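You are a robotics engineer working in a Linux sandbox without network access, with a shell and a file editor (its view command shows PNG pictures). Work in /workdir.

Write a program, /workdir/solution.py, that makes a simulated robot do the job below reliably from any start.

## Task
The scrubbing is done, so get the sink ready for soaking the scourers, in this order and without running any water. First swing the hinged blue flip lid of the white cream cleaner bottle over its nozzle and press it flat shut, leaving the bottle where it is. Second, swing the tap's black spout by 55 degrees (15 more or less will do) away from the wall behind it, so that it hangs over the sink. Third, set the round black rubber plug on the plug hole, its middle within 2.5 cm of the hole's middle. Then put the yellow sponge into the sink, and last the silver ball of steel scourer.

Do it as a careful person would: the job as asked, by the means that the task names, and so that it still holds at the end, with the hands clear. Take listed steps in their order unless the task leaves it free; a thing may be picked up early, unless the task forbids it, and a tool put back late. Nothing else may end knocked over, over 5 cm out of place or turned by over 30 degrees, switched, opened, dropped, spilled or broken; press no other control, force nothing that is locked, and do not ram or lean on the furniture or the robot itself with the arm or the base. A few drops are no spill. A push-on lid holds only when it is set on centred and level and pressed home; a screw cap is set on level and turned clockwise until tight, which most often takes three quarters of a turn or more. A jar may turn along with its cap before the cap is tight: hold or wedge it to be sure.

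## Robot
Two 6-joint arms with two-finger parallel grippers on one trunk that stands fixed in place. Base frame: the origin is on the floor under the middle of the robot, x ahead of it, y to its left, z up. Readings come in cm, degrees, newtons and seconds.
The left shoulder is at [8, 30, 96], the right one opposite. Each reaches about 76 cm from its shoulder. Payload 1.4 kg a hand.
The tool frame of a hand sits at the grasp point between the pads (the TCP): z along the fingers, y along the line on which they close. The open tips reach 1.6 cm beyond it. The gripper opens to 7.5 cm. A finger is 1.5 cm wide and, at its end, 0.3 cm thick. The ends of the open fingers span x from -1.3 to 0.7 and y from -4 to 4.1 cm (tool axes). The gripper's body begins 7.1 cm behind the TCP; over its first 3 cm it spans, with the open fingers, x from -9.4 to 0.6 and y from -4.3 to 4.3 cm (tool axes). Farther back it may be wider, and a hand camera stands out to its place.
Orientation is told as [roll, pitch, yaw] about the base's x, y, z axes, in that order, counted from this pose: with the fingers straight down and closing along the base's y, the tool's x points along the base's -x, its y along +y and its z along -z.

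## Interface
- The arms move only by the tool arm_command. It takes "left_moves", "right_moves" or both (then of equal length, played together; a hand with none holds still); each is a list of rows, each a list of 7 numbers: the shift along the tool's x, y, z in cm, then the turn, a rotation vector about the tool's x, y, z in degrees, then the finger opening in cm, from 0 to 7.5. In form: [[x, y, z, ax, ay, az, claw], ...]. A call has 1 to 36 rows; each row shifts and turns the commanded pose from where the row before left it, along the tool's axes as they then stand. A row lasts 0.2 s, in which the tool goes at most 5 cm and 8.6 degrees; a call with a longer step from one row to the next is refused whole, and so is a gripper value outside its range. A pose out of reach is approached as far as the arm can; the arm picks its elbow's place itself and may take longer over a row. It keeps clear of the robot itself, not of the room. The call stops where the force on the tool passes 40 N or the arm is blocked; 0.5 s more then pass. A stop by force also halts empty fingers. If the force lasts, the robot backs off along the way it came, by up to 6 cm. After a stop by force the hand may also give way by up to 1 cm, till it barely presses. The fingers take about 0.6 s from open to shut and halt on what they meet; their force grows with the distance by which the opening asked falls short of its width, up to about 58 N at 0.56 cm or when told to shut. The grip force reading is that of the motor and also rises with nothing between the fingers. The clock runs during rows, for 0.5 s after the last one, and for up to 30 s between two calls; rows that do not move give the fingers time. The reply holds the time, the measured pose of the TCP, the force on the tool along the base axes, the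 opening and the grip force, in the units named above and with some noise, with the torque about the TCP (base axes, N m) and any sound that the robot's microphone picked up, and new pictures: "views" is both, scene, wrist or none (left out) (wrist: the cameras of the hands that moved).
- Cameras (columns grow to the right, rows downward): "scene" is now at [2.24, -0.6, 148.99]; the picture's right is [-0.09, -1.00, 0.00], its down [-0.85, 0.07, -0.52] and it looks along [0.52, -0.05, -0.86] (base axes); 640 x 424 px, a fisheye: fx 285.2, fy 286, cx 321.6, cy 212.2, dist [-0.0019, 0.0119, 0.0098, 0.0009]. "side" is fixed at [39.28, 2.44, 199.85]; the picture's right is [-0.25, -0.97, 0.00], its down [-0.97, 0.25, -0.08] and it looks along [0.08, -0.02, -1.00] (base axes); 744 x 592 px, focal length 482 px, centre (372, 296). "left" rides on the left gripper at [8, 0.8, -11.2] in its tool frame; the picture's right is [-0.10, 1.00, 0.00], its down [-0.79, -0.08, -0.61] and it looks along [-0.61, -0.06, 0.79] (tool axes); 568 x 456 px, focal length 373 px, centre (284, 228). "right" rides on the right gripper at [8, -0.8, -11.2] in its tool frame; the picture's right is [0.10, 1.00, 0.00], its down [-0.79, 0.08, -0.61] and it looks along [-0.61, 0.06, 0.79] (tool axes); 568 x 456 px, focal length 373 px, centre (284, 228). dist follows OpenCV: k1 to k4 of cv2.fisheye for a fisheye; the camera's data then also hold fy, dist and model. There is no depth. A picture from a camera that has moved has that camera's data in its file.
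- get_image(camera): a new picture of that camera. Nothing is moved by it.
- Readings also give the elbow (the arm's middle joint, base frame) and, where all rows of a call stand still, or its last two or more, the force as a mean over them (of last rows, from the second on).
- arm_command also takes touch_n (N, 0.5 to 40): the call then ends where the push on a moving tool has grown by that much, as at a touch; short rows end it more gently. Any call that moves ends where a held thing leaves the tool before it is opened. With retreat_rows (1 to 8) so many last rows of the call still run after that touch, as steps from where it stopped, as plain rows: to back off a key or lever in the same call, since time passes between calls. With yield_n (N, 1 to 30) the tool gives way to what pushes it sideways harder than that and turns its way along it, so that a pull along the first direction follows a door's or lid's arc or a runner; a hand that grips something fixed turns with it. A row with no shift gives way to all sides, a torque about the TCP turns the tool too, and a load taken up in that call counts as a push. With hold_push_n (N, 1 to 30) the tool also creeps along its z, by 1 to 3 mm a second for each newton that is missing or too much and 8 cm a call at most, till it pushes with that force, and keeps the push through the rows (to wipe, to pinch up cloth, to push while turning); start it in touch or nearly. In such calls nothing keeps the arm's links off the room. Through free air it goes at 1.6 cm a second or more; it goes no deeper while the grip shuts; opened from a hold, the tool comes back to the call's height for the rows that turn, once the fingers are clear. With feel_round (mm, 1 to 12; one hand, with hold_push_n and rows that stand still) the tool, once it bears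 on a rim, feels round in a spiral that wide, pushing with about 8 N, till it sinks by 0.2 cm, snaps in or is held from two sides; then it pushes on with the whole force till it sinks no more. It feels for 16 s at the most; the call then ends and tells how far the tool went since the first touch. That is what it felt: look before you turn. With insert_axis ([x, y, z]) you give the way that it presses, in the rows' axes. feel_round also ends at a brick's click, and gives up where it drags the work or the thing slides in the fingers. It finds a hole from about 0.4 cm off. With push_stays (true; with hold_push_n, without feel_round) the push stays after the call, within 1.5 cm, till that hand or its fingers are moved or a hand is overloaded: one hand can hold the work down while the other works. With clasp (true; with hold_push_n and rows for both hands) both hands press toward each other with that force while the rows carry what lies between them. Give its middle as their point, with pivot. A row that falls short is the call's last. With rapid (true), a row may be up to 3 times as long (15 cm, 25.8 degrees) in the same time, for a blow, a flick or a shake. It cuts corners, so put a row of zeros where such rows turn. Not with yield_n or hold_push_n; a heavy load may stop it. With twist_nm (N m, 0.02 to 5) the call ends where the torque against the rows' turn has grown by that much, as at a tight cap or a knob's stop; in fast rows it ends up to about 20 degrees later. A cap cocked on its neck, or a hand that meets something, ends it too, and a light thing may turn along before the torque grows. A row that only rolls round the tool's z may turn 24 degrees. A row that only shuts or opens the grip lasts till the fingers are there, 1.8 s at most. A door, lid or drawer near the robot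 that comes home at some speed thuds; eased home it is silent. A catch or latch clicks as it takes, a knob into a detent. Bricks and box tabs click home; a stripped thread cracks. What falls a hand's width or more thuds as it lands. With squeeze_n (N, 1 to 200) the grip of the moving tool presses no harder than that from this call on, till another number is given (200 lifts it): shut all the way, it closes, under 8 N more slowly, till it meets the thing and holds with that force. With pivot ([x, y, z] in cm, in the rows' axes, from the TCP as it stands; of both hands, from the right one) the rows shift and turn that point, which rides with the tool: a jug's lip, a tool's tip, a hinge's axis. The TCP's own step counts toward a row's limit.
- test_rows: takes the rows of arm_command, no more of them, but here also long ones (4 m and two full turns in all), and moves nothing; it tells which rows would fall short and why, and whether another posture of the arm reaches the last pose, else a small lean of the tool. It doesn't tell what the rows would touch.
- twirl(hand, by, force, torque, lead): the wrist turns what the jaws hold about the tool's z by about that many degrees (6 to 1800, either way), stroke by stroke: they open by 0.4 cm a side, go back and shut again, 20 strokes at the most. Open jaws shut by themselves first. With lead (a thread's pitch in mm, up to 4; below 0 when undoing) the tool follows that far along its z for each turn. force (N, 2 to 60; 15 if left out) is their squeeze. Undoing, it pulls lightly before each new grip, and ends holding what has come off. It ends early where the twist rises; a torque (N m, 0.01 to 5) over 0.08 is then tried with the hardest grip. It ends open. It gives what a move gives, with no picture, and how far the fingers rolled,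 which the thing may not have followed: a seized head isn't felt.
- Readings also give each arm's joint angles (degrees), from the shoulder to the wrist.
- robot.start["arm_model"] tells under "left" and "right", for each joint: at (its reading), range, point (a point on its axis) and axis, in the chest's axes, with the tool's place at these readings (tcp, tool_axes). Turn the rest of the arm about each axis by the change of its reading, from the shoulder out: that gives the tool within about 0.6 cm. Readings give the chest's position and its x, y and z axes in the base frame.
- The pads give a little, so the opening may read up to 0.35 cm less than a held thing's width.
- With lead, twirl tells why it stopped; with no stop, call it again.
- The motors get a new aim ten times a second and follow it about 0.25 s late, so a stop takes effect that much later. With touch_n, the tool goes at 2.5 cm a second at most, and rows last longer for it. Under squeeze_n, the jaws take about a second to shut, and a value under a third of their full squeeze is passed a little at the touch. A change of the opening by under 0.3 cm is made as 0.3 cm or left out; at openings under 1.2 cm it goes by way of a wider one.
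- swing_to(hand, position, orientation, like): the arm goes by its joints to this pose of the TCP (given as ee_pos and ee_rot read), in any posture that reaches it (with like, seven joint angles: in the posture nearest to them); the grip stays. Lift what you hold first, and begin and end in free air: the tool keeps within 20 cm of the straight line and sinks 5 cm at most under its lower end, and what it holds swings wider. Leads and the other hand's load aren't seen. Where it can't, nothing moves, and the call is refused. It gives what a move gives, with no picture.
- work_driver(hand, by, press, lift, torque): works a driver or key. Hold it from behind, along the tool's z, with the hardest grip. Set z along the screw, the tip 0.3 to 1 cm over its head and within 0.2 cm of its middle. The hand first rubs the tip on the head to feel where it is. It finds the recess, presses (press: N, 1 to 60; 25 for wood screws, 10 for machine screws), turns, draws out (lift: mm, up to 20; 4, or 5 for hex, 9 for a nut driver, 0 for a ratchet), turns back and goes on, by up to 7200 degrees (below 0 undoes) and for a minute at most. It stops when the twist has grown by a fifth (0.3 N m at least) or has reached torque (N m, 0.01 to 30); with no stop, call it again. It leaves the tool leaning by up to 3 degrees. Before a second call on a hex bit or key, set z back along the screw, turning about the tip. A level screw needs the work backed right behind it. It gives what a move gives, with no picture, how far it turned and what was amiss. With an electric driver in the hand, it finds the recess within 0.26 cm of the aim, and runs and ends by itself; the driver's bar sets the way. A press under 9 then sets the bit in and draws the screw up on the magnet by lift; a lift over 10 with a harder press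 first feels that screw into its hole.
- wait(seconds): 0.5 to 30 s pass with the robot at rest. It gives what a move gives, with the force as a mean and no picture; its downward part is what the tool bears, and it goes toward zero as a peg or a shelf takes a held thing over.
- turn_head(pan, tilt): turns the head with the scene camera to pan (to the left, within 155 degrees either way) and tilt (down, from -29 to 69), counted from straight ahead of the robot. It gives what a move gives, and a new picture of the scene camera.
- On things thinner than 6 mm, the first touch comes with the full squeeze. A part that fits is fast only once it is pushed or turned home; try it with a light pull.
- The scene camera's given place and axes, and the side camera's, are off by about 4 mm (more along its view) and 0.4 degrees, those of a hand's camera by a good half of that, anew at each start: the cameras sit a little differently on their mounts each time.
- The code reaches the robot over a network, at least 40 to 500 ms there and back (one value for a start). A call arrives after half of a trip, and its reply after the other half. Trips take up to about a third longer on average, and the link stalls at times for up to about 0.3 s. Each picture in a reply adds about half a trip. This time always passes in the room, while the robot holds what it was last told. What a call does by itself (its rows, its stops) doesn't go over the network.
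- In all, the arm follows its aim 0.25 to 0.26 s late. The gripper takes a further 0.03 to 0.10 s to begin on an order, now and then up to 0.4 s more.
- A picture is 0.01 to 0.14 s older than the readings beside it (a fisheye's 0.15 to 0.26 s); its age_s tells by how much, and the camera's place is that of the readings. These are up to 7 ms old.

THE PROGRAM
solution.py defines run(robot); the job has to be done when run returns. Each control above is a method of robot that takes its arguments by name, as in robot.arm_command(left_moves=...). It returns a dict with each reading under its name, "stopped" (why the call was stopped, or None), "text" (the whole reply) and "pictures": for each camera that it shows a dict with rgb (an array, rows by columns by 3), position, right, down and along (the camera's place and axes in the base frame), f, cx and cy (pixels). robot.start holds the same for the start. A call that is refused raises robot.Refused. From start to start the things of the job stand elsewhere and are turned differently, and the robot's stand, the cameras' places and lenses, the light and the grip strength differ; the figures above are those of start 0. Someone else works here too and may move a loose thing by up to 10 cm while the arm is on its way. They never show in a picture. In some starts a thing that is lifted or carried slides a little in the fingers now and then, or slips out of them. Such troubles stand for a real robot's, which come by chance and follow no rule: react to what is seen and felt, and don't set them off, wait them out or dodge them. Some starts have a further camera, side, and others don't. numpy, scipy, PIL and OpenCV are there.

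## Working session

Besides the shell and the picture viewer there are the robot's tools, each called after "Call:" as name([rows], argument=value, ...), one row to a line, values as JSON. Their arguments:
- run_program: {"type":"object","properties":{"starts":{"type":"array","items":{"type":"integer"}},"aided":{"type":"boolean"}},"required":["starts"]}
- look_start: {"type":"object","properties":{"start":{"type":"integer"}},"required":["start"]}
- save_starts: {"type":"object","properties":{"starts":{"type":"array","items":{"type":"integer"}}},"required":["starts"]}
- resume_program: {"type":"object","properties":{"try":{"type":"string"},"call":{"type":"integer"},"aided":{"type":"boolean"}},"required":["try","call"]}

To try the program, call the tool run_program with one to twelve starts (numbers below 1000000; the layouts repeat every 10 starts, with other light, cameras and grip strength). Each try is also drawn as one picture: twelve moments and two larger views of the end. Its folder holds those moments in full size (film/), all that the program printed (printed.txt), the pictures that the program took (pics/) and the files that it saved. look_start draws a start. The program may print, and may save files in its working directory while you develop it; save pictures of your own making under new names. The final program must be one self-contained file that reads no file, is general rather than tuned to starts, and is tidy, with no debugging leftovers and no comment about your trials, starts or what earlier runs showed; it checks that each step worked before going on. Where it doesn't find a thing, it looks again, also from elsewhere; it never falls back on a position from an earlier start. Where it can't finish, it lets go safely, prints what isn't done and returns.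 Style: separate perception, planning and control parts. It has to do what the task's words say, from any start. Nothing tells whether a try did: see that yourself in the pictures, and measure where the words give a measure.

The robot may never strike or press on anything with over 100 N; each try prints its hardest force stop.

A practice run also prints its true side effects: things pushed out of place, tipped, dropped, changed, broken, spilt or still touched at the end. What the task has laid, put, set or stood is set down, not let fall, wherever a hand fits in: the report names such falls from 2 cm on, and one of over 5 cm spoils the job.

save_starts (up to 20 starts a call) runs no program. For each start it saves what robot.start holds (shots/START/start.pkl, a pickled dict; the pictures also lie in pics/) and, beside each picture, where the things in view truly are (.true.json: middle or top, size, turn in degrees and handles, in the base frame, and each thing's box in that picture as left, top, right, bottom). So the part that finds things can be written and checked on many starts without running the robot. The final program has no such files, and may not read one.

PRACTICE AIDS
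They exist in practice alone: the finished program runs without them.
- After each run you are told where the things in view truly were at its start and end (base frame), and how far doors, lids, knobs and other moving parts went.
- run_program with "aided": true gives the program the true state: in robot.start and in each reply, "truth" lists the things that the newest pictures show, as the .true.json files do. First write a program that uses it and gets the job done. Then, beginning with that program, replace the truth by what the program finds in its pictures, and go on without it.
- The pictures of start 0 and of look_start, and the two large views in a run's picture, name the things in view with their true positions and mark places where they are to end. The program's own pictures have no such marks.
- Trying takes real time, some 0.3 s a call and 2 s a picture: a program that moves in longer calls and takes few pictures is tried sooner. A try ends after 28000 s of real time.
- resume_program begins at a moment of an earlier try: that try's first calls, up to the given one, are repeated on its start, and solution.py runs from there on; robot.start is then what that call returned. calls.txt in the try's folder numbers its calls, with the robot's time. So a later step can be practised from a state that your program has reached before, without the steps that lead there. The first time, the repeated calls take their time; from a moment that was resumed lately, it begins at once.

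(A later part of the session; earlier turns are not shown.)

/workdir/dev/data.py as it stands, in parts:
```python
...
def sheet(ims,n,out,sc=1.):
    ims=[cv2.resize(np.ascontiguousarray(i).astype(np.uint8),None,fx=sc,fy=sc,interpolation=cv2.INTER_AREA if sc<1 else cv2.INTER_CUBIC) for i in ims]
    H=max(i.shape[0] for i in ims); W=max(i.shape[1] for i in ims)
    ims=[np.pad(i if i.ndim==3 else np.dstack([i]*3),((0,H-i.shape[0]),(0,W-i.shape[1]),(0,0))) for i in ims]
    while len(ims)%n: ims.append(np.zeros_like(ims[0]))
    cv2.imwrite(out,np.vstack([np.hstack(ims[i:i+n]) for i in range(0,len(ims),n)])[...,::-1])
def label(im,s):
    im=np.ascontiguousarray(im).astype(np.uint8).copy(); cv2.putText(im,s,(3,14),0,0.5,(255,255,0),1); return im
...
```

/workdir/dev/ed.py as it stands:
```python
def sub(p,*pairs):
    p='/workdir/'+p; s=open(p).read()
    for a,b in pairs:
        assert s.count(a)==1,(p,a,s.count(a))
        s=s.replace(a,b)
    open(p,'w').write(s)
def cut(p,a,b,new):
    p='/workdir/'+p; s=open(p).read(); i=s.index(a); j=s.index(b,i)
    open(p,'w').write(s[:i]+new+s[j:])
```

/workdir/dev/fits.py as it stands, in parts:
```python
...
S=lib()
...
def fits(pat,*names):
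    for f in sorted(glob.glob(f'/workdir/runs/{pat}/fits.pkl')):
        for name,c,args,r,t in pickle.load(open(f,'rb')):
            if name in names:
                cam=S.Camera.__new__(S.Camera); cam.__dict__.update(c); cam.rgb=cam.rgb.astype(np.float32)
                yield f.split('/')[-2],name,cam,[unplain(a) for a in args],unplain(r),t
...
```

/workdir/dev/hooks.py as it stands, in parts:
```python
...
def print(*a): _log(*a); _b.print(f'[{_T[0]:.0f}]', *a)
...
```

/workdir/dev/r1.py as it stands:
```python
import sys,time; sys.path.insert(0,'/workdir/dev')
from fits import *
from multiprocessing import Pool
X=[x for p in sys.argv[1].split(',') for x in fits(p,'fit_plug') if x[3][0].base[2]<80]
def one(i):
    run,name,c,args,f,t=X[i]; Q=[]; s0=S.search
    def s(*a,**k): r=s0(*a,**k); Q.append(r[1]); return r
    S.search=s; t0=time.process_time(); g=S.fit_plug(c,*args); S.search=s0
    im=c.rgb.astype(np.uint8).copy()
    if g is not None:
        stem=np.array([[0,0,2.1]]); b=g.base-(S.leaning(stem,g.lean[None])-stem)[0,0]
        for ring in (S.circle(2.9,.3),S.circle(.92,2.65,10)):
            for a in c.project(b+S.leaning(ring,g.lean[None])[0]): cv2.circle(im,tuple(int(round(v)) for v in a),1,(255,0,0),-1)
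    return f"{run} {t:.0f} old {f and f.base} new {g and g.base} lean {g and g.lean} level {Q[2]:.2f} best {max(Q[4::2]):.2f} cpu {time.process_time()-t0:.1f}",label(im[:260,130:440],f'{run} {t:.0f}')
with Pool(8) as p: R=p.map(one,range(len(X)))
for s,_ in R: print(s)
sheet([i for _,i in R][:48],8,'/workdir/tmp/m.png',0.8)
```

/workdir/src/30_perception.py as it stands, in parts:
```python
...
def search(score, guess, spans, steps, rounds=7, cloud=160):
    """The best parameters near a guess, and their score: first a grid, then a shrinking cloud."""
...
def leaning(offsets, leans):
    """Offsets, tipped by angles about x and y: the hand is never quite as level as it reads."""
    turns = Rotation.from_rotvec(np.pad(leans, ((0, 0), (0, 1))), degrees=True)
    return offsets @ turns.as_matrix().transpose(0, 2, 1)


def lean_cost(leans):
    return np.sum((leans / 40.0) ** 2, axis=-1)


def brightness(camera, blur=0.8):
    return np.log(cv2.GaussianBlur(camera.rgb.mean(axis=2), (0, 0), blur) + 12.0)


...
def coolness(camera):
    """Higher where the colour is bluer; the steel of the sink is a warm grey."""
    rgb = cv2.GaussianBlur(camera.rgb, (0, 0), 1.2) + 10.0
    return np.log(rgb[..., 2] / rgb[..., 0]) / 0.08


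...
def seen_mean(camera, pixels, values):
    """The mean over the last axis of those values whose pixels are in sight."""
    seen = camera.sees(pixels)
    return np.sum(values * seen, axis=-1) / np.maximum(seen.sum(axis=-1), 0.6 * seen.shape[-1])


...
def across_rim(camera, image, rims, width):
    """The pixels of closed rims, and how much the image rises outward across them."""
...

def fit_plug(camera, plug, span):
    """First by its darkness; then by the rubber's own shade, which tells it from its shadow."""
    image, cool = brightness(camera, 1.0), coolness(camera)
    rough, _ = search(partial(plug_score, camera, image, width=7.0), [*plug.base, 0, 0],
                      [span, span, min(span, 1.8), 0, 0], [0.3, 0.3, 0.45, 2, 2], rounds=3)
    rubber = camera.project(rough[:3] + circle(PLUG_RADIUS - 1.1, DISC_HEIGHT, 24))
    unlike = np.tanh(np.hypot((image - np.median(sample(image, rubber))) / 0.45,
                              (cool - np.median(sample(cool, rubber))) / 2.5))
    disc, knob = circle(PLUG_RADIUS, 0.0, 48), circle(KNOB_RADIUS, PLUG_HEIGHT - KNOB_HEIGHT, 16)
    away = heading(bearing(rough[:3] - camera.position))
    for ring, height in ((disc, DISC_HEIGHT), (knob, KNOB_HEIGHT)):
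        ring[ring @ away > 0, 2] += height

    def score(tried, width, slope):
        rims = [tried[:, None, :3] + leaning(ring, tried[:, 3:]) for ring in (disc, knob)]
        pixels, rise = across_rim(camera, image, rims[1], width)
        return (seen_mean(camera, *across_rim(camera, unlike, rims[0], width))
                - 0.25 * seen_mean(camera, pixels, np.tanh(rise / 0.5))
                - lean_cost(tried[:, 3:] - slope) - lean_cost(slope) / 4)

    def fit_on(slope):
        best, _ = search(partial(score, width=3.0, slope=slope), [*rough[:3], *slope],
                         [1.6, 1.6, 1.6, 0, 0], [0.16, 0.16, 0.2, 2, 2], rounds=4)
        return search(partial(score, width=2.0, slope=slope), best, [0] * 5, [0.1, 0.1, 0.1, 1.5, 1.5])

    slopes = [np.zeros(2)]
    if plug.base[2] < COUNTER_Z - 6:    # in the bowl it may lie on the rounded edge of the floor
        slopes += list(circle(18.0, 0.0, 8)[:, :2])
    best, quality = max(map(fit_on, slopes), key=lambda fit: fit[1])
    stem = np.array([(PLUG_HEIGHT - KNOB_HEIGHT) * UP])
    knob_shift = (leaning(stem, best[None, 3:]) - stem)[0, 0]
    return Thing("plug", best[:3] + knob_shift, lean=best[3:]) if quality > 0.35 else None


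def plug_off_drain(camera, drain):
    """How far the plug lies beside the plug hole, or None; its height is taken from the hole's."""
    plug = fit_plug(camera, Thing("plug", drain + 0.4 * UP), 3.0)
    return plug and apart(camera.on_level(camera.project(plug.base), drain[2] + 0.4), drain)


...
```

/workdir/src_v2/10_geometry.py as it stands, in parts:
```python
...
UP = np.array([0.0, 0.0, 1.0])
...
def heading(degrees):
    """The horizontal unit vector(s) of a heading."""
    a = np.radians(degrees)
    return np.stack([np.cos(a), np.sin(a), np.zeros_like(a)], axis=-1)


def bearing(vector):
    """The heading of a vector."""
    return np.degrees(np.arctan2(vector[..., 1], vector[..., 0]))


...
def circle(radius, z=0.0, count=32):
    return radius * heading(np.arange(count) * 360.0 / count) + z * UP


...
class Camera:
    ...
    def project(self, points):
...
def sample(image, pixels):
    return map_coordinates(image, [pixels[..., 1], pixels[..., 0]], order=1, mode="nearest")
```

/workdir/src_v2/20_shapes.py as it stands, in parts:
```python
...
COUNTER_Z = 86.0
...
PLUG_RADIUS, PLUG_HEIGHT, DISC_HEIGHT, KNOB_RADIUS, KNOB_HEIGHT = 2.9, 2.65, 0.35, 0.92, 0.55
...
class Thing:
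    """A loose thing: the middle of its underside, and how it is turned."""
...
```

View /workdir/tmp/m.png

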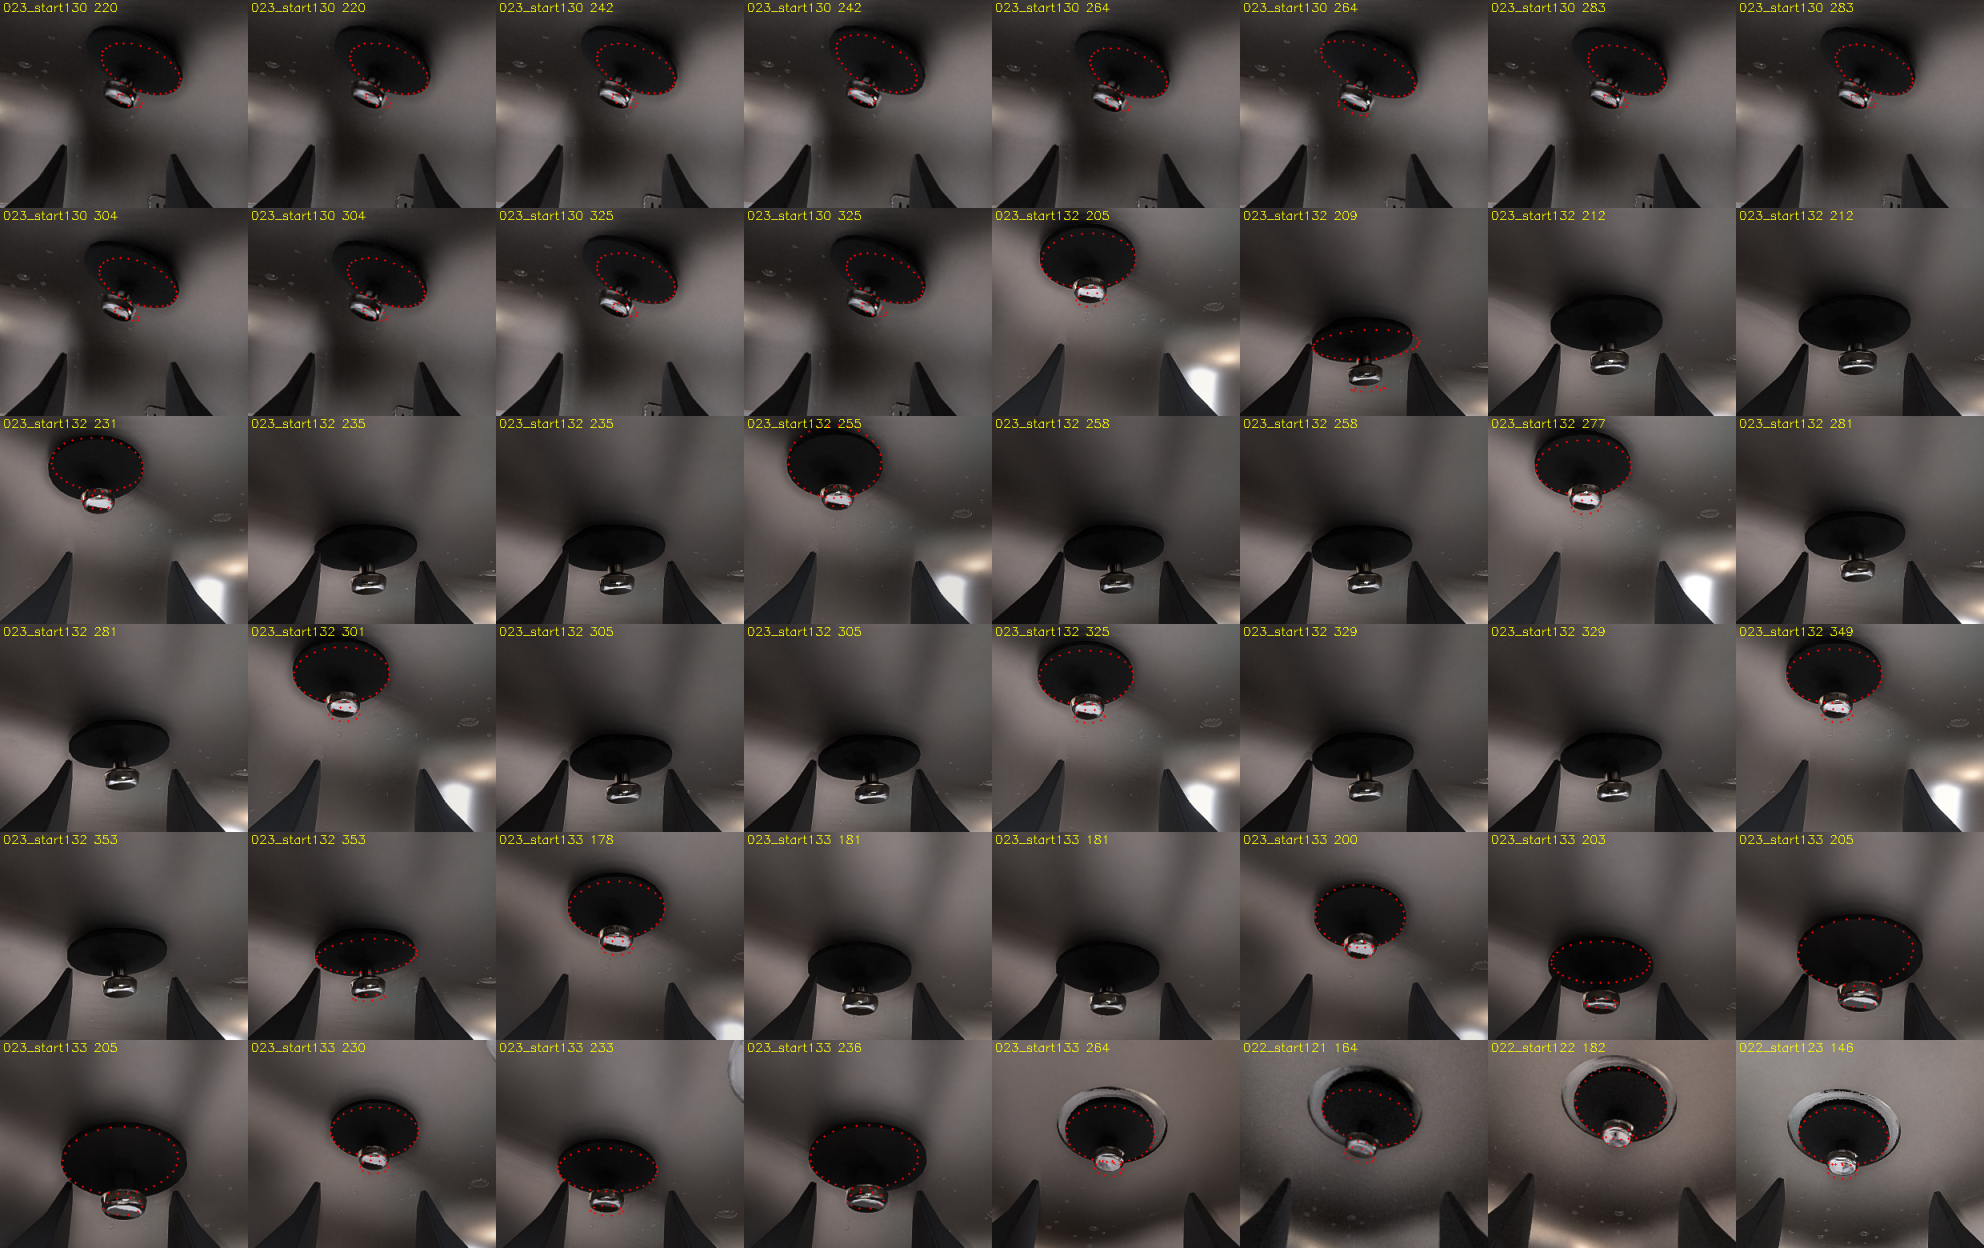

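```bash
cd /workdir; cat > dev/r2.py <<'EOF'
import sys,time; sys.path.insert(0,'/workdir/dev')
from fits import *
want={('023_start130',220),('023_start132',212),('023_start132',235),('023_start133',181),('023_start133',205),('023_start130',178)}
ims=[];seen=set()
for run,name,c,args,f,t in fits('023*','fit_plug'):
    k=(run,round(t))
    if k in want and k not in seen:
        seen.add(k); plug,span=args
        image,cool=S.brightness(c,1.0),S.coolness(c)
        rough,q=S.search(S.partial(S.plug_score,c,image,width=7.0),[*plug.base,0,0],[span,span,min(span,1.8),0,0],[.3,.3,.45,2,2],rounds=3)
        rubber=c.project(rough[:3]+S.circle(1.8,.35,24))
        unlike=np.tanh(np.hypot((image-np.median(S.sample(image,rubber)))/.45,(cool-np.median(S.sample(cool,rubber)))/2.5))
        print(k,plug.base,span,rough,q)
        im=np.clip(255*(c.rgb/255)**.5,0,255).astype(np.uint8).copy()
        for a in c.project(rough[:3]+S.circle(2.9,.3)): cv2.circle(im,tuple(int(round(v)) for v in a),1,(255,0,0),-1)
        p=c.project(rough[:3]).astype(int); y0=max(p[1]-90,0); w=np.s_[y0:y0+200,p[0]-110:p[0]+110]
        ims+=[label(im[w],str(k)),(unlike*255)[w],np.clip(128+30*(cool-np.median(cool)),0,255)[w]]
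sheet(ims,6,'/workdir/tmp/m.png',1.5)
EOF
python dev/r2.py
```

```text
('023_start130', 178) [34.58 -2.4  85.26] 1.5 [33.12 -3.84 86.27  2.88 -1.08] 0.7638289157135607
('023_start130', 220) [58.78 -9.99 72.3 ] 3.0 [59.64 -7.07 72.19  0.72 -2.44] 0.6192759608727725
('023_start132', 212) [ 60.19 -35.64  72.89] 1.5 [ 59.95 -35.85  72.67  -5.14  -1.82] 0.8191792287256772
('023_start132', 235) [ 60.79 -36.84  71.67] 1.5 [ 59.62 -35.6   72.68  -4.2   -1.14] 0.8287290003515678
('023_start133', 181) [ 61.6  -41.69  72.96] 1.5 [ 60.21 -40.24  73.84  -3.52  -3.5 ] 0.7866264855527558
('023_start133', 205) [ 61.59 -42.33  72.99] 1.5 [ 61.49 -42.74  73.88   2.21  -1.05] 0.7277313668064905
```

View /workdir/tmp/m.png

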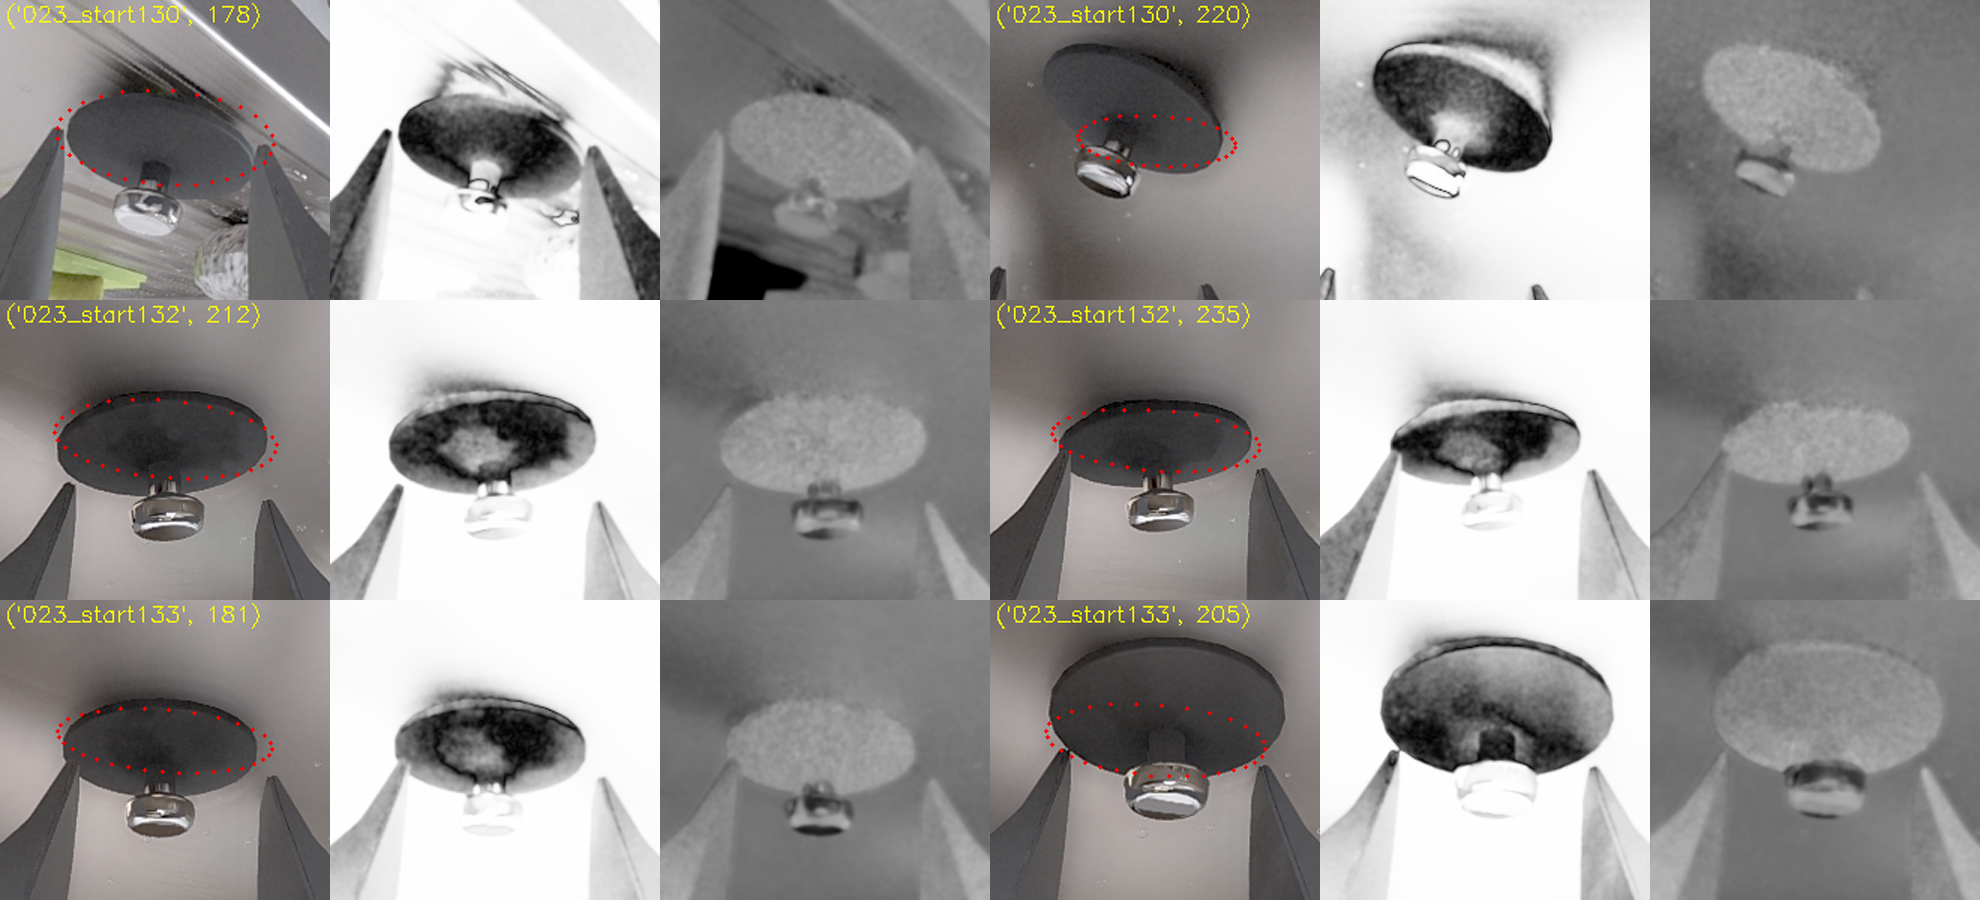

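```bash
cd /workdir; cat > tmp/e1.py <<'EOF'
import sys; sys.path.insert(0,'/workdir/dev')
from ed import *
cut('src/30_perception.py','def fit_plug(','def plug_off_drain','''def fit_plug(camera, plug, span):
    """First by its darkness; then by the rubber's own shade and colour, which tell it from its shadow."""
    image, cool = brightness(camera, 1.0), coolness(camera)
    rough, _ = search(partial(plug_score, camera, image, width=7.0), [*plug.base, 0, 0],
                      [span, span, min(span, 1.8), 0, 0], [0.3, 0.3, 0.45, 2, 2], rounds=3)
    rubber = camera.project(rough[:3] + circle(PLUG_RADIUS - 1.1, DISC_HEIGHT, 24))
    shade, warmth = image - np.median(sample(image, rubber)), np.median(sample(cool, rubber)) - cool
    unlike = (np.tanh(np.hypot(shade / 0.45, warmth / 2.5)) + np.clip(warmth / 1.2, 0.0, 1.0)) / 2
    disc, knob = circle(PLUG_RADIUS, 0.0, 48), circle(KNOB_RADIUS, PLUG_HEIGHT - KNOB_HEIGHT, 16)
    away = heading(bearing(rough[:3] - camera.position))
    for ring, height in ((disc, DISC_HEIGHT), (knob, KNOB_HEIGHT)):
        ring[ring @ away > 0, 2] += height

    def score(tried, width):
        rims = [tried[:, None, :3] + leaning(ring, tried[:, 3:]) for ring in (disc, knob)]
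        pixels, rise = across_rim(camera, image, rims[1], width)
        return (seen_mean(camera, *across_rim(camera, unlike, rims[0], width))
                - 0.25 * seen_mean(camera, pixels, np.tanh(rise / 0.5)) - lean_cost(tried[:, 3:]) * stiffness)

    def fit_from(lean):
        best, _ = search(partial(score, width=5.0), [*rough[:3], *lean], [2.4, 2.4, 1.6, 0, 0], [0.3, 0.3, 0.3, 4, 4])
        return search(partial(score, width=2.0), best, [0] * 5, [0.15, 0.15, 0.15, 2, 2], rounds=10)

    leans, stiffness = [(0.0, 0.0)], 1.0
    if plug.base[2] < COUNTER_Z - 6:    # in the bowl it may lie on the rounded edge of the floor
        leans, stiffness = leans + list(circle(18.0, 0.0, 6)[:, :2]), 0.15
    best, quality = max(map(fit_from, leans), key=lambda fit: fit[1])
    stem = np.array([(PLUG_HEIGHT - KNOB_HEIGHT) * UP])
    knob_shift = (leaning(stem, best[None, 3:]) - stem)[0, 0]
    return Thing("plug", best[:3] + knob_shift, lean=best[3:]) if quality > 0.35 else None


''')
EOF
python tmp/e1.py; sed -i 's/Pool(8)/Pool(2)/' dev/r1.py; OMP_NUM_THREADS=1 python dev/r1.py '023*,022*' | cut -c1-170; ls runs/*/fits.pkl | wc -l
```

```text
023_start130 220 old None new [ 57.79 -10.66  72.64] lean [15.79  7.14] level 0.42 best 0.57 cpu 3.7
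023_start130 220 old None new [ 57.82 -10.65  72.63] lean [15.79  7.19] level 0.44 best 0.56 cpu 1.5
023_start130 242 old None new [ 57.86 -10.64  72.56] lean [16.09  7.15] level 0.45 best 0.57 cpu 1.1
023_start130 242 old None new [ 57.86 -10.63  72.56] lean [16.2   7.15] level 0.41 best 0.56 cpu 1.3
023_start130 264 old None new [ 57.85 -10.64  72.61] lean [16.09  6.97] level 0.44 best 0.55 cpu 1.4
023_start130 264 old None new [ 57.91 -10.58  72.58] lean [16.3   6.92] level 0.39 best 0.55 cpu 1.2
023_start130 283 old None new [61.52 -6.1  71.06] lean [12.92 -2.9 ] level 0.43 best 0.43 cpu 1.2
023_start130 283 old None new [ 57.85 -10.62  72.61] lean [16.12  6.82] level 0.42 best 0.56 cpu 1.5
023_start130 304 old None new [ 57.86 -10.64  72.58] lean [16.36  6.94] level 0.40 best 0.56 cpu 3.8
023_start130 304 old None new [65.56 -4.45 70.16] lean [14.81  8.87] level 0.43 best 0.44 cpu 1.4
023_start130 325 old None new [ 57.9  -10.6   72.57] lean [16.11  7.21] level 0.40 best 0.58 cpu 1.1
023_start130 325 old None new [61.55 -6.07 71.02] lean [13.68 -3.17] level 0.43 best 0.43 cpu 1.2
023_start132 205 old [ 60.51 -36.72  71.77] new [ 60.56 -36.32  72.46] lean [-6.8   3.72] level 0.48 best 0.52 cpu 1.2
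023_start132 209 old [ 60.19 -35.64  72.89] new [ 60.76 -36.4   72.56] lean [-7.24  5.42] level 0.50 best 0.50 cpu 1.5
023_start132 212 old None new [ 61.94 -38.83  71.65] lean [-10.59  -3.52] level 0.38 best 0.41 cpu 1.5
023_start132 212 old None new [ 62.01 -38.93  71.63] lean [-10.5  -3.8] level 0.33 best 0.42 cpu 1.2
023_start132 231 old [ 60.79 -36.84  71.67] new [ 60.54 -36.26  72.47] lean [-6.32  4.58] level 0.49 best 0.55 cpu 1.1
023_start132 235 old None new [ 60.66 -36.3   72.61] lean [-7.22  5.47] level 0.40 best 0.51 cpu 1.4
023_start132 235 old None new [ 60.66 -36.32  72.61] lean [-7.12  5.36] level 0.40 best 0.47 cpu 1.2
023_start132 255 old [ 60.48 -36.69  71.77] new [ 60.58 -36.32  72.42] lean [-7.29  3.93] level 0.49 best 0.52 cpu 1.3
023_start132 258 old None new [ 60.62 -36.32  72.6 ] lean [-6.95  5.43] level 0.49 best 0.38 cpu 1.6
023_start132 258 old None new [ 62.21 -37.9   71.78] lean [-5.88  1.37] level 0.36 best 0.37 cpu 1.7
023_start132 277 old [ 60.66 -36.43  72.37] new [ 60.58 -36.33  72.42] lean [-6.8   4.14] level 0.51 best 0.53 cpu 1.5
023_start132 281 old None new [ 60.69 -36.34  72.56] lean [-7.46  5.2 ] level 0.54 best 0.54 cpu 1.3
023_start132 281 old None new [ 62.78 -38.22  71.42] lean [-7.87  0.99] level 0.38 best 0.42 cpu 1.7
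023_start132 301 old [ 60.66 -36.94  71.59] new [ 60.58 -36.3   72.44] lean [-7.13  4.21] level 0.47 best 0.53 cpu 1.6
023_start132 305 old None new [ 60.57 -36.31  72.66] lean [-6.62  4.92] level 0.44 best 0.44 cpu 1.6
023_start132 305 old None new [ 60.73 -36.39  72.62] lean [-6.72  4.7 ] level 0.47 best 0.47 cpu 1.4
023_start132 325 old [ 60.55 -36.82  71.71] new [ 60.61 -36.32  72.46] lean [-6.89  4.91] level 0.48 best 0.52 cpu 1.5
023_start132 329 old None new [ 60.69 -36.33  72.57] lean [-6.84  5.18] level 0.39 best 0.47 cpu 1.6
023_start132 329 old None new [ 60.68 -36.35  72.58] lean [-6.95  5.25] level 0.39 best 0.48 cpu 1.7
023_start132 349 old [ 60.66 -36.37  72.39] new [ 60.58 -36.25  72.45] lean [-6.91  4.5 ] level 0.49 best 0.52 cpu 2.0
023_start132 353 old None new None lean None level 0.34 best 0.34 cpu 1.3
023_start132 353 old None new [ 62.76 -38.05  71.42] lean [-14.92   0.88] level 0.36 best 0.40 cpu 1.2
023_start133 178 old [ 61.6  -41.69  72.96] new [ 61.43 -41.2   73.65] lean [-8.89 -1.46] level 0.47 best 0.49 cpu 1.4
023_start133 181 old None new [ 62.23 -42.82  72.99] lean [-12.47  -6.56] level 0.40 best 0.40 cpu 1.3
023_start133 181 old None new [ 62.15 -42.73  73.02] lean [-11.97  -6.74] level 0.39 best 0.40 cpu 1.4
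023_start133 200 old [ 61.75 -41.85  72.83] new [ 61.42 -41.14  73.69] lean [-8.08 -0.48] level 0.43 best 0.51 cpu 1.4
023_start133 203 old [ 61.59 -42.33  72.99] new [ 61.78 -42.52  73.01] lean [-7.58 -7.19] level 0.49 best 0.49 cpu 1.4
023_start133 205 old None new [ 61.54 -42.2   73.04] lean [-8.56 -8.76] level 0.35 best 0.43 cpu 1.3
023_start133 205 old [ 61.52 -42.22  72.9 ] new [ 61.75 -42.68  72.89] lean [-14.52  -0.78] level 0.35 best 0.43 cpu 1.4
023_start133 230 old [ 61.54 -40.32  73.58] new [ 63.01 -42.53  71.69] lean [-10.86   3.88] level 0.44 best 0.45 cpu 1.3
023_start133 233 old [ 61.24 -40.61  73.61] new [ 61.98 -41.73  72.67] lean [-4.62 -8.14] level 0.45 best 0.45 cpu 1.4
023_start133 236 old [ 61.65 -41.23  73.53] new [ 61.7  -41.52  72.76] lean [-11.08  -1.96] level 0.34 best 0.46 cpu 1.3
023_start133 264 old [ 62.06 -28.49  72.77] new [ 62.17 -28.38  72.21] lean [ 3.59 -5.26] level 0.54 best 0.54 cpu 1.4
022_start121 164 old [ 55.92 -18.53  71.56] new [ 56.22 -18.39  72.19] lean [-1.05 12.43] level 0.46 best 0.44 cpu 1.4
022_start122 182 old [ 61.41 -23.18  71.33] new [ 61.45 -23.15  71.26] lean [ 4.93 -1.36] level 0.53 best 0.53 cpu 1.4
022_start123 146 old [ 62.18 -28.41  72.84] new [ 62.18 -28.4   72.43] lean [ 3.05 -5.79] level 0.55 best 0.55 cpu 1.5
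022_start124 150 old [ 56.29 -23.62  71.75] new [ 56.48 -23.49  72.41] lean [-9.11 11.07] level 0.38 best 0.45 cpu 1.4
022_start125 146 old [ 61.63 -28.27  71.96] new [ 61.44 -28.53  71.72] lean [ 3.15 -3.3 ] level 0.60 best 0.60 cpu 1.7
022_start126 228 old [ 56.14 -18.51  72.92] new [ 56.31 -18.31  72.67] lean [-7.52 13.28] level 0.40 best 0.47 cpu 1.4
022_start127 147 old [ 57.05 -23.37  72.49] new [ 57.05 -23.33  72.08] lean [ 3.26 -5.14] level 0.54 best 0.54 cpu 1.5
022_start128 151 old [ 62.35 -26.92  69.58] new [ 60.97 -28.83  72.5 ] lean [-6.65  5.63] level 0.38 best 0.37 cpu 1.6
022_start128 166 old [ 61.13 -28.29  71.9 ] new [ 61.13 -28.25  71.93] lean [-5.73  6.82] level 0.41 best 0.41 cpu 1.4
022_start128 170 old None new [ 62.05 -27.5   70.91] lean [-9.2  12.35] level 0.28 best 0.38 cpu 1.5
022_start128 170 old [ 61.82 -27.71  70.36] new [ 61.13 -28.54  71.34] lean [2.04 8.75] level 0.40 best 0.40 cpu 1.6
022_start128 177 old [ 62.33 -27.95  70.91] new [ 62.81 -27.35  70.46] lean [1.97 8.04] level 0.45 best 0.46 cpu 1.4
022_start128 199 old [ 61.54 -28.27  71.05] new [ 61.59 -28.18  70.93] lean [2.65 0.5 ] level 0.52 best 0.52 cpu 1.4
41
```

View /workdir/tmp/m.png

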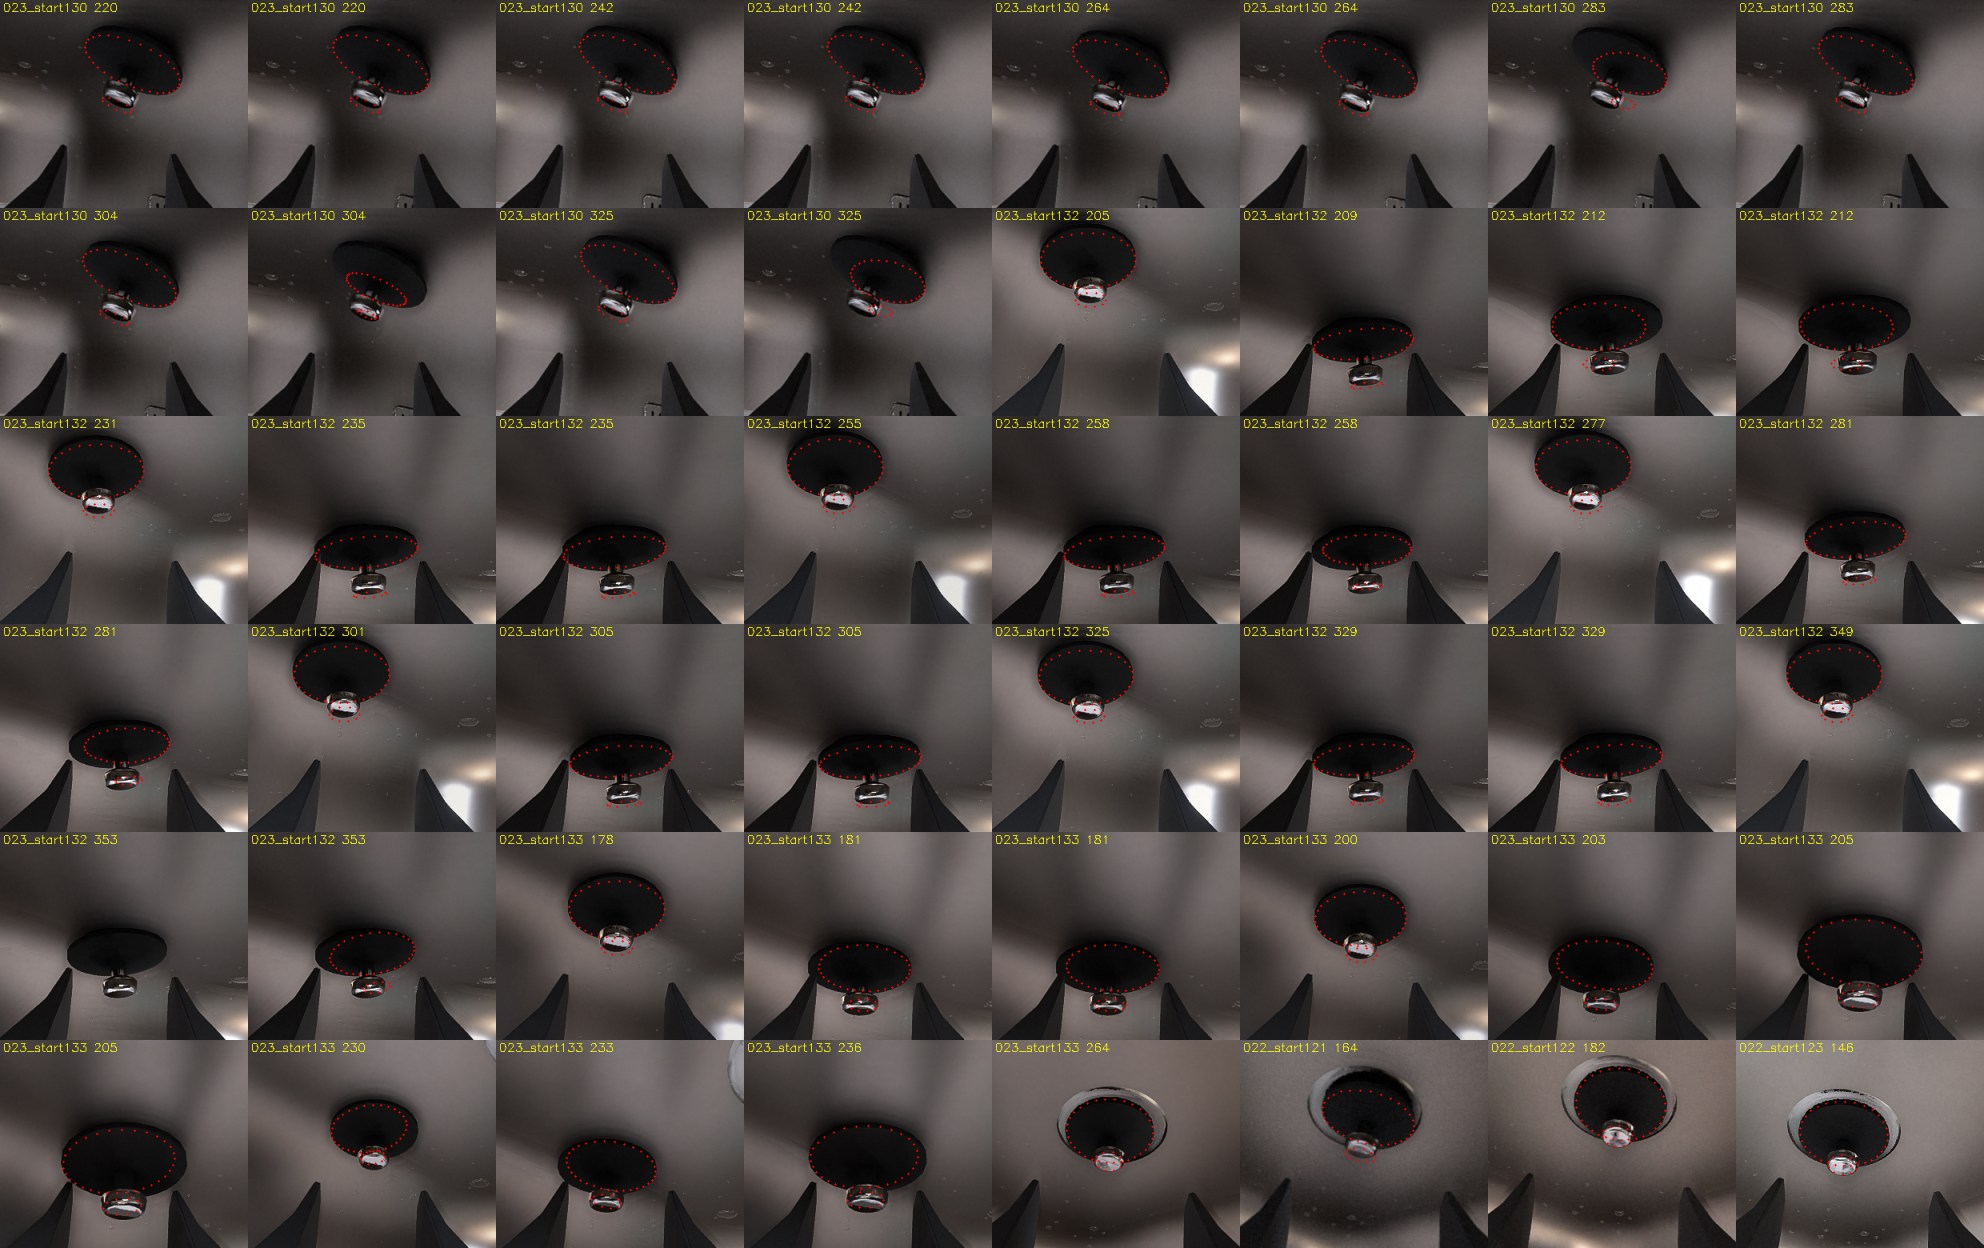

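```bash
cd /workdir; cat > dev/r3.py <<'EOF'
import sys,time; sys.path.insert(0,'/workdir/dev')
from fits import *
from multiprocessing import Pool
from functools import partial
g=S.__dict__
exec('''
def fit_x(camera, plug, span, kw=.25, mix=.5, ws=1.2, stiff=.15, kabs=0., outw=0., sh=.45):
    image, cool = brightness(camera, 1.0), coolness(camera)
    rough, _ = search(partial(plug_score, camera, image, width=7.0), [*plug.base, 0, 0],
                      [span, span, min(span, 1.8), 0, 0], [0.3, 0.3, 0.45, 2, 2], rounds=3)
    rubber = camera.project(rough[:3] + circle(PLUG_RADIUS - 1.1, DISC_HEIGHT, 24))
    shade, warmth = image - np.median(sample(image, rubber)), np.median(sample(cool, rubber)) - cool
    unlike = (1-mix)*np.tanh(np.hypot(shade / sh, warmth / 2.5)) + mix*np.clip(warmth / ws, 0.0, 1.0)
    disc, knob = circle(PLUG_RADIUS, 0.0, 48), circle(KNOB_RADIUS, PLUG_HEIGHT - KNOB_HEIGHT, 16)
    away = heading(bearing(rough[:3] - camera.position))
    for ring, height in ((disc, DISC_HEIGHT), (knob, KNOB_HEIGHT)):
        ring[ring @ away > 0, 2] += height
    def score(tried, width):
        rims = [tried[:, None, :3] + leaning(ring, tried[:, 3:]) for ring in (disc, knob)]
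        pixels, rise = across_rim(camera, image, rims[1], width)
        t=np.tanh(rise/.5)
        return (seen_mean(camera, *across_rim(camera, unlike, rims[0], width))
                + seen_mean(camera, pixels, kabs*np.abs(t)-kw*t) - lean_cost(tried[:, 3:]) * stiffness)
    def fit_from(lean):
        best, _ = search(partial(score, width=5.0), [*rough[:3], *lean], [2.4, 2.4, 1.6, 0, 0], [0.3, 0.3, 0.3, 4, 4])
        return search(partial(score, width=2.0), best, [0] * 5, [0.15, 0.15, 0.15, 2, 2], rounds=10)
    leans, stiffness = [(0.0, 0.0)], 1.0
    if plug.base[2] < COUNTER_Z - 6:
        leans, stiffness = leans + list(circle(18.0, 0.0, 6)[:, :2]), stiff
    best, quality = max(map(fit_from, leans), key=lambda fit: fit[1])
    stem = np.array([(PLUG_HEIGHT - KNOB_HEIGHT) * UP])
    return best[:3] + (leaning(stem, best[None, 3:]) - stem)[0, 0], quality, best[3:]
''',g)
def ref(x):
    run,_,c,args,f,t=x
    if args[0].base[2]>80: return None if f is None else f.base
    if run=='023_start130': return np.array([57.85,-10.63,72.6])
    if run=='023_start132': return np.array([60.6,-36.3,72.5])
    if run=='023_start133' and t<210: return np.array([61.42,-41.17,73.67])
    if run=='023_start133' and t<240: return np.array([61.5,-40.3,73.6])
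X=[x for p in ('019*','022*','023*') for x in fits(p,'fit_plug') if ref(x) is not None]
def one(a):
    i,kw=a; x=X[i]; b,q,l=S.fit_x(x[2],*x[3],**kw); return np.linalg.norm(b-ref(x)),q,x[3][0].base[2]<80
if __name__=='__main__':
  with Pool(2) as p:
    for kw in eval(sys.argv[1]):
        R=np.array(p.map(one,[(i,kw) for i in range(len(X))]))
        for nm,m in (('bowl',R[:,2]>0),('top',R[:,2]==0)):
            r=R[m]; print(kw,nm,len(r),'med',np.median(r[:,0]).round(2),'>.5:',(r[:,0]>.5).sum(),'>1:',(r[:,0]>1).sum(),'qmin',r[:,1].min().round(2),'qmed',np.median(r[:,1]).round(2),flush=True)
EOF
OMP_NUM_THREADS=1 timeout 570 python dev/r3.py "[dict(),dict(kw=.1),dict(kw=0,kabs=.1),dict(kw=.05,kabs=.1,mix=.7),dict(kw=.1,mix=.7,ws=2.),dict(kw=.1,sh=.7),dict(kw=.1,mix=1.,ws=1.8)]"
```

```text
{} bowl 44 med 0.12 >.5: 17 >1: 17 qmin 0.34 qmed 0.49
{} top 67 med 0.1 >.5: 7 >1: 4 qmin 0.38 qmed 0.64
{'kw': 0.1} bowl 44 med 0.12 >.5: 1 >1: 0 qmin 0.39 qmed 0.48
{'kw': 0.1} top 67 med 0.12 >.5: 8 >1: 2 qmin 0.33 qmed 0.57
{'kw': 0, 'kabs': 0.1} bowl 44 med 0.26 >.5: 12 >1: 0 qmin 0.44 qmed 0.5
{'kw': 0, 'kabs': 0.1} top 67 med 0.17 >.5: 8 >1: 2 qmin 0.35 qmed 0.58
{'kw': 0.05, 'kabs': 0.1, 'mix': 0.7} bowl 44 med 0.23 >.5: 8 >1: 0 qmin 0.44 qmed 0.53
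{'kw': 0.05, 'kabs': 0.1, 'mix': 0.7} top 67 med 0.15 >.5: 8 >1: 2 qmin 0.34 qmed 0.64
{'kw': 0.1, 'mix': 0.7, 'ws': 2.0} bowl 44 med 0.12 >.5: 3 >1: 2 qmin 0.28 qmed 0.36
{'kw': 0.1, 'mix': 0.7, 'ws': 2.0} top 67 med 0.11 >.5: 10 >1: 3 qmin 0.26 qmed 0.48
{'kw': 0.1, 'sh': 0.7} bowl 44 med 0.12 >.5: 1 >1: 0 qmin 0.38 qmed 0.46
{'kw': 0.1, 'sh': 0.7} top 67 med 0.13 >.5: 8 >1: 2 qmin 0.31 qmed 0.57
{'kw': 0.1, 'mix': 1.0, 'ws': 1.8} bowl 44 med 1.63 >.5: 28 >1: 26 qmin 0.26 qmed 0.38
{'kw': 0.1, 'mix': 1.0, 'ws': 1.8} top 67 med 0.18 >.5: 9 >1: 1 qmin 0.25 qmed 0.52
```

```bash
cd /workdir; cat > dev/r4.py <<'EOF'
import sys; sys.path.insert(0,'/workdir/dev')
from r3 import *
kw=eval(sys.argv[1])
Y=[x for x in fits('0[12]*','fit_plug') if x[3][0].base[2]>80 and len(x[3])==2 and x[0]>='015']
def two(i):
    x=Y[i]; return S.fit_x(x[2],*x[3],**kw)
with Pool(2) as p: R=p.map(two,range(len(Y)))
ims=[]
for x,(b,q,l) in zip(Y,R):
    f=x[4]; d=np.linalg.norm(b-f.base) if f else 9
    if d>.45 or q<.4:
        c=x[2]; im=cv2.resize(np.clip(255*(c.rgb/255)**.6,0,255).astype(np.uint8),None,fx=2,fy=2)
        for B,col in ((f and f.base,(255,0,0)),(b,(0,255,0))):
            if B is not None:
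                for a in c.project(np.vstack([B+S.circle(2.9,.3),B+S.circle(.92,2.65,10)])): cv2.circle(im,tuple(int(round(2*v+.5)) for v in a),1,col,-1)
        p=(2*c.project(b)).astype(int); y0=max(p[1]-140,0); x0=max(p[0]-170,0)
        ims.append(label(im[y0:y0+320,x0:x0+340],f'{x[0]} {x[5]:.0f} d{d:.1f} q{q:.2f}')); print(x[0],round(x[5]),x[3][0].base,f and f.base,b,round(q,2))
print(len(Y)); sheet(ims[:24],6,'/workdir/tmp/m.png',1.0)
EOF
OMP_NUM_THREADS=1 python dev/r4.py "dict(kw=.1)"
```

```text
019_start110 129 [41.03  0.55 86.  ] None [36.08  5.7  88.89] 0.12
019_start110 129 [41.03  0.55 86.  ] None [36.59  7.11 87.59] 0.11
019_start110 143 [34.43 -0.03 86.  ] [34.47 -0.45 85.18] [34.05 -0.61 85.64] 0.57
019_start110 150 [34.49 -0.75 85.75] [34.71 -0.31 85.45] [34.38 -0.64 85.84] 0.58
022_start125 116 [52.5   1.01 85.98] [51.84  0.99 86.67] [52.58  1.49 86.07] 0.6
022_start126 175 [46.4  18.12 86.  ] [47.23 19.11 85.14] [47.94 20.93 84.3 ] 0.33
022_start126 178 [47.23 19.11 85.14] None [46.22 19.28 85.16] 0.19
022_start126 178 [47.23 19.11 85.14] None [46.14 19.04 85.23] 0.19
022_start126 195 [46.42 15.69 86.35] [46.88 15.76 86.39] [47.49 15.91 86.29] 0.54
023_start130 153 [41.68  0.95 86.  ] None [39.29  8.23 84.79] 0.08
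023_start130 153 [41.68  0.95 86.  ] None [37.42  3.17 84.82] 0.07
023_start130 175 [35.15 -1.62 86.  ] [34.58 -2.4  85.26] [34.36 -2.59 85.65] 0.53
023_start132 159 [45.4   2.03 86.  ] [44.21  1.87 85.53] [43.84  1.32 86.25] 0.6
023_start132 163 [44.21  1.87 85.53] [44.55  1.82 85.74] [44.18  1.39 86.09] 0.59
023_start132 166 [44.55  1.82 85.74] [44.45  1.72 85.82] [44.14  1.28 86.23] 0.59
88
```

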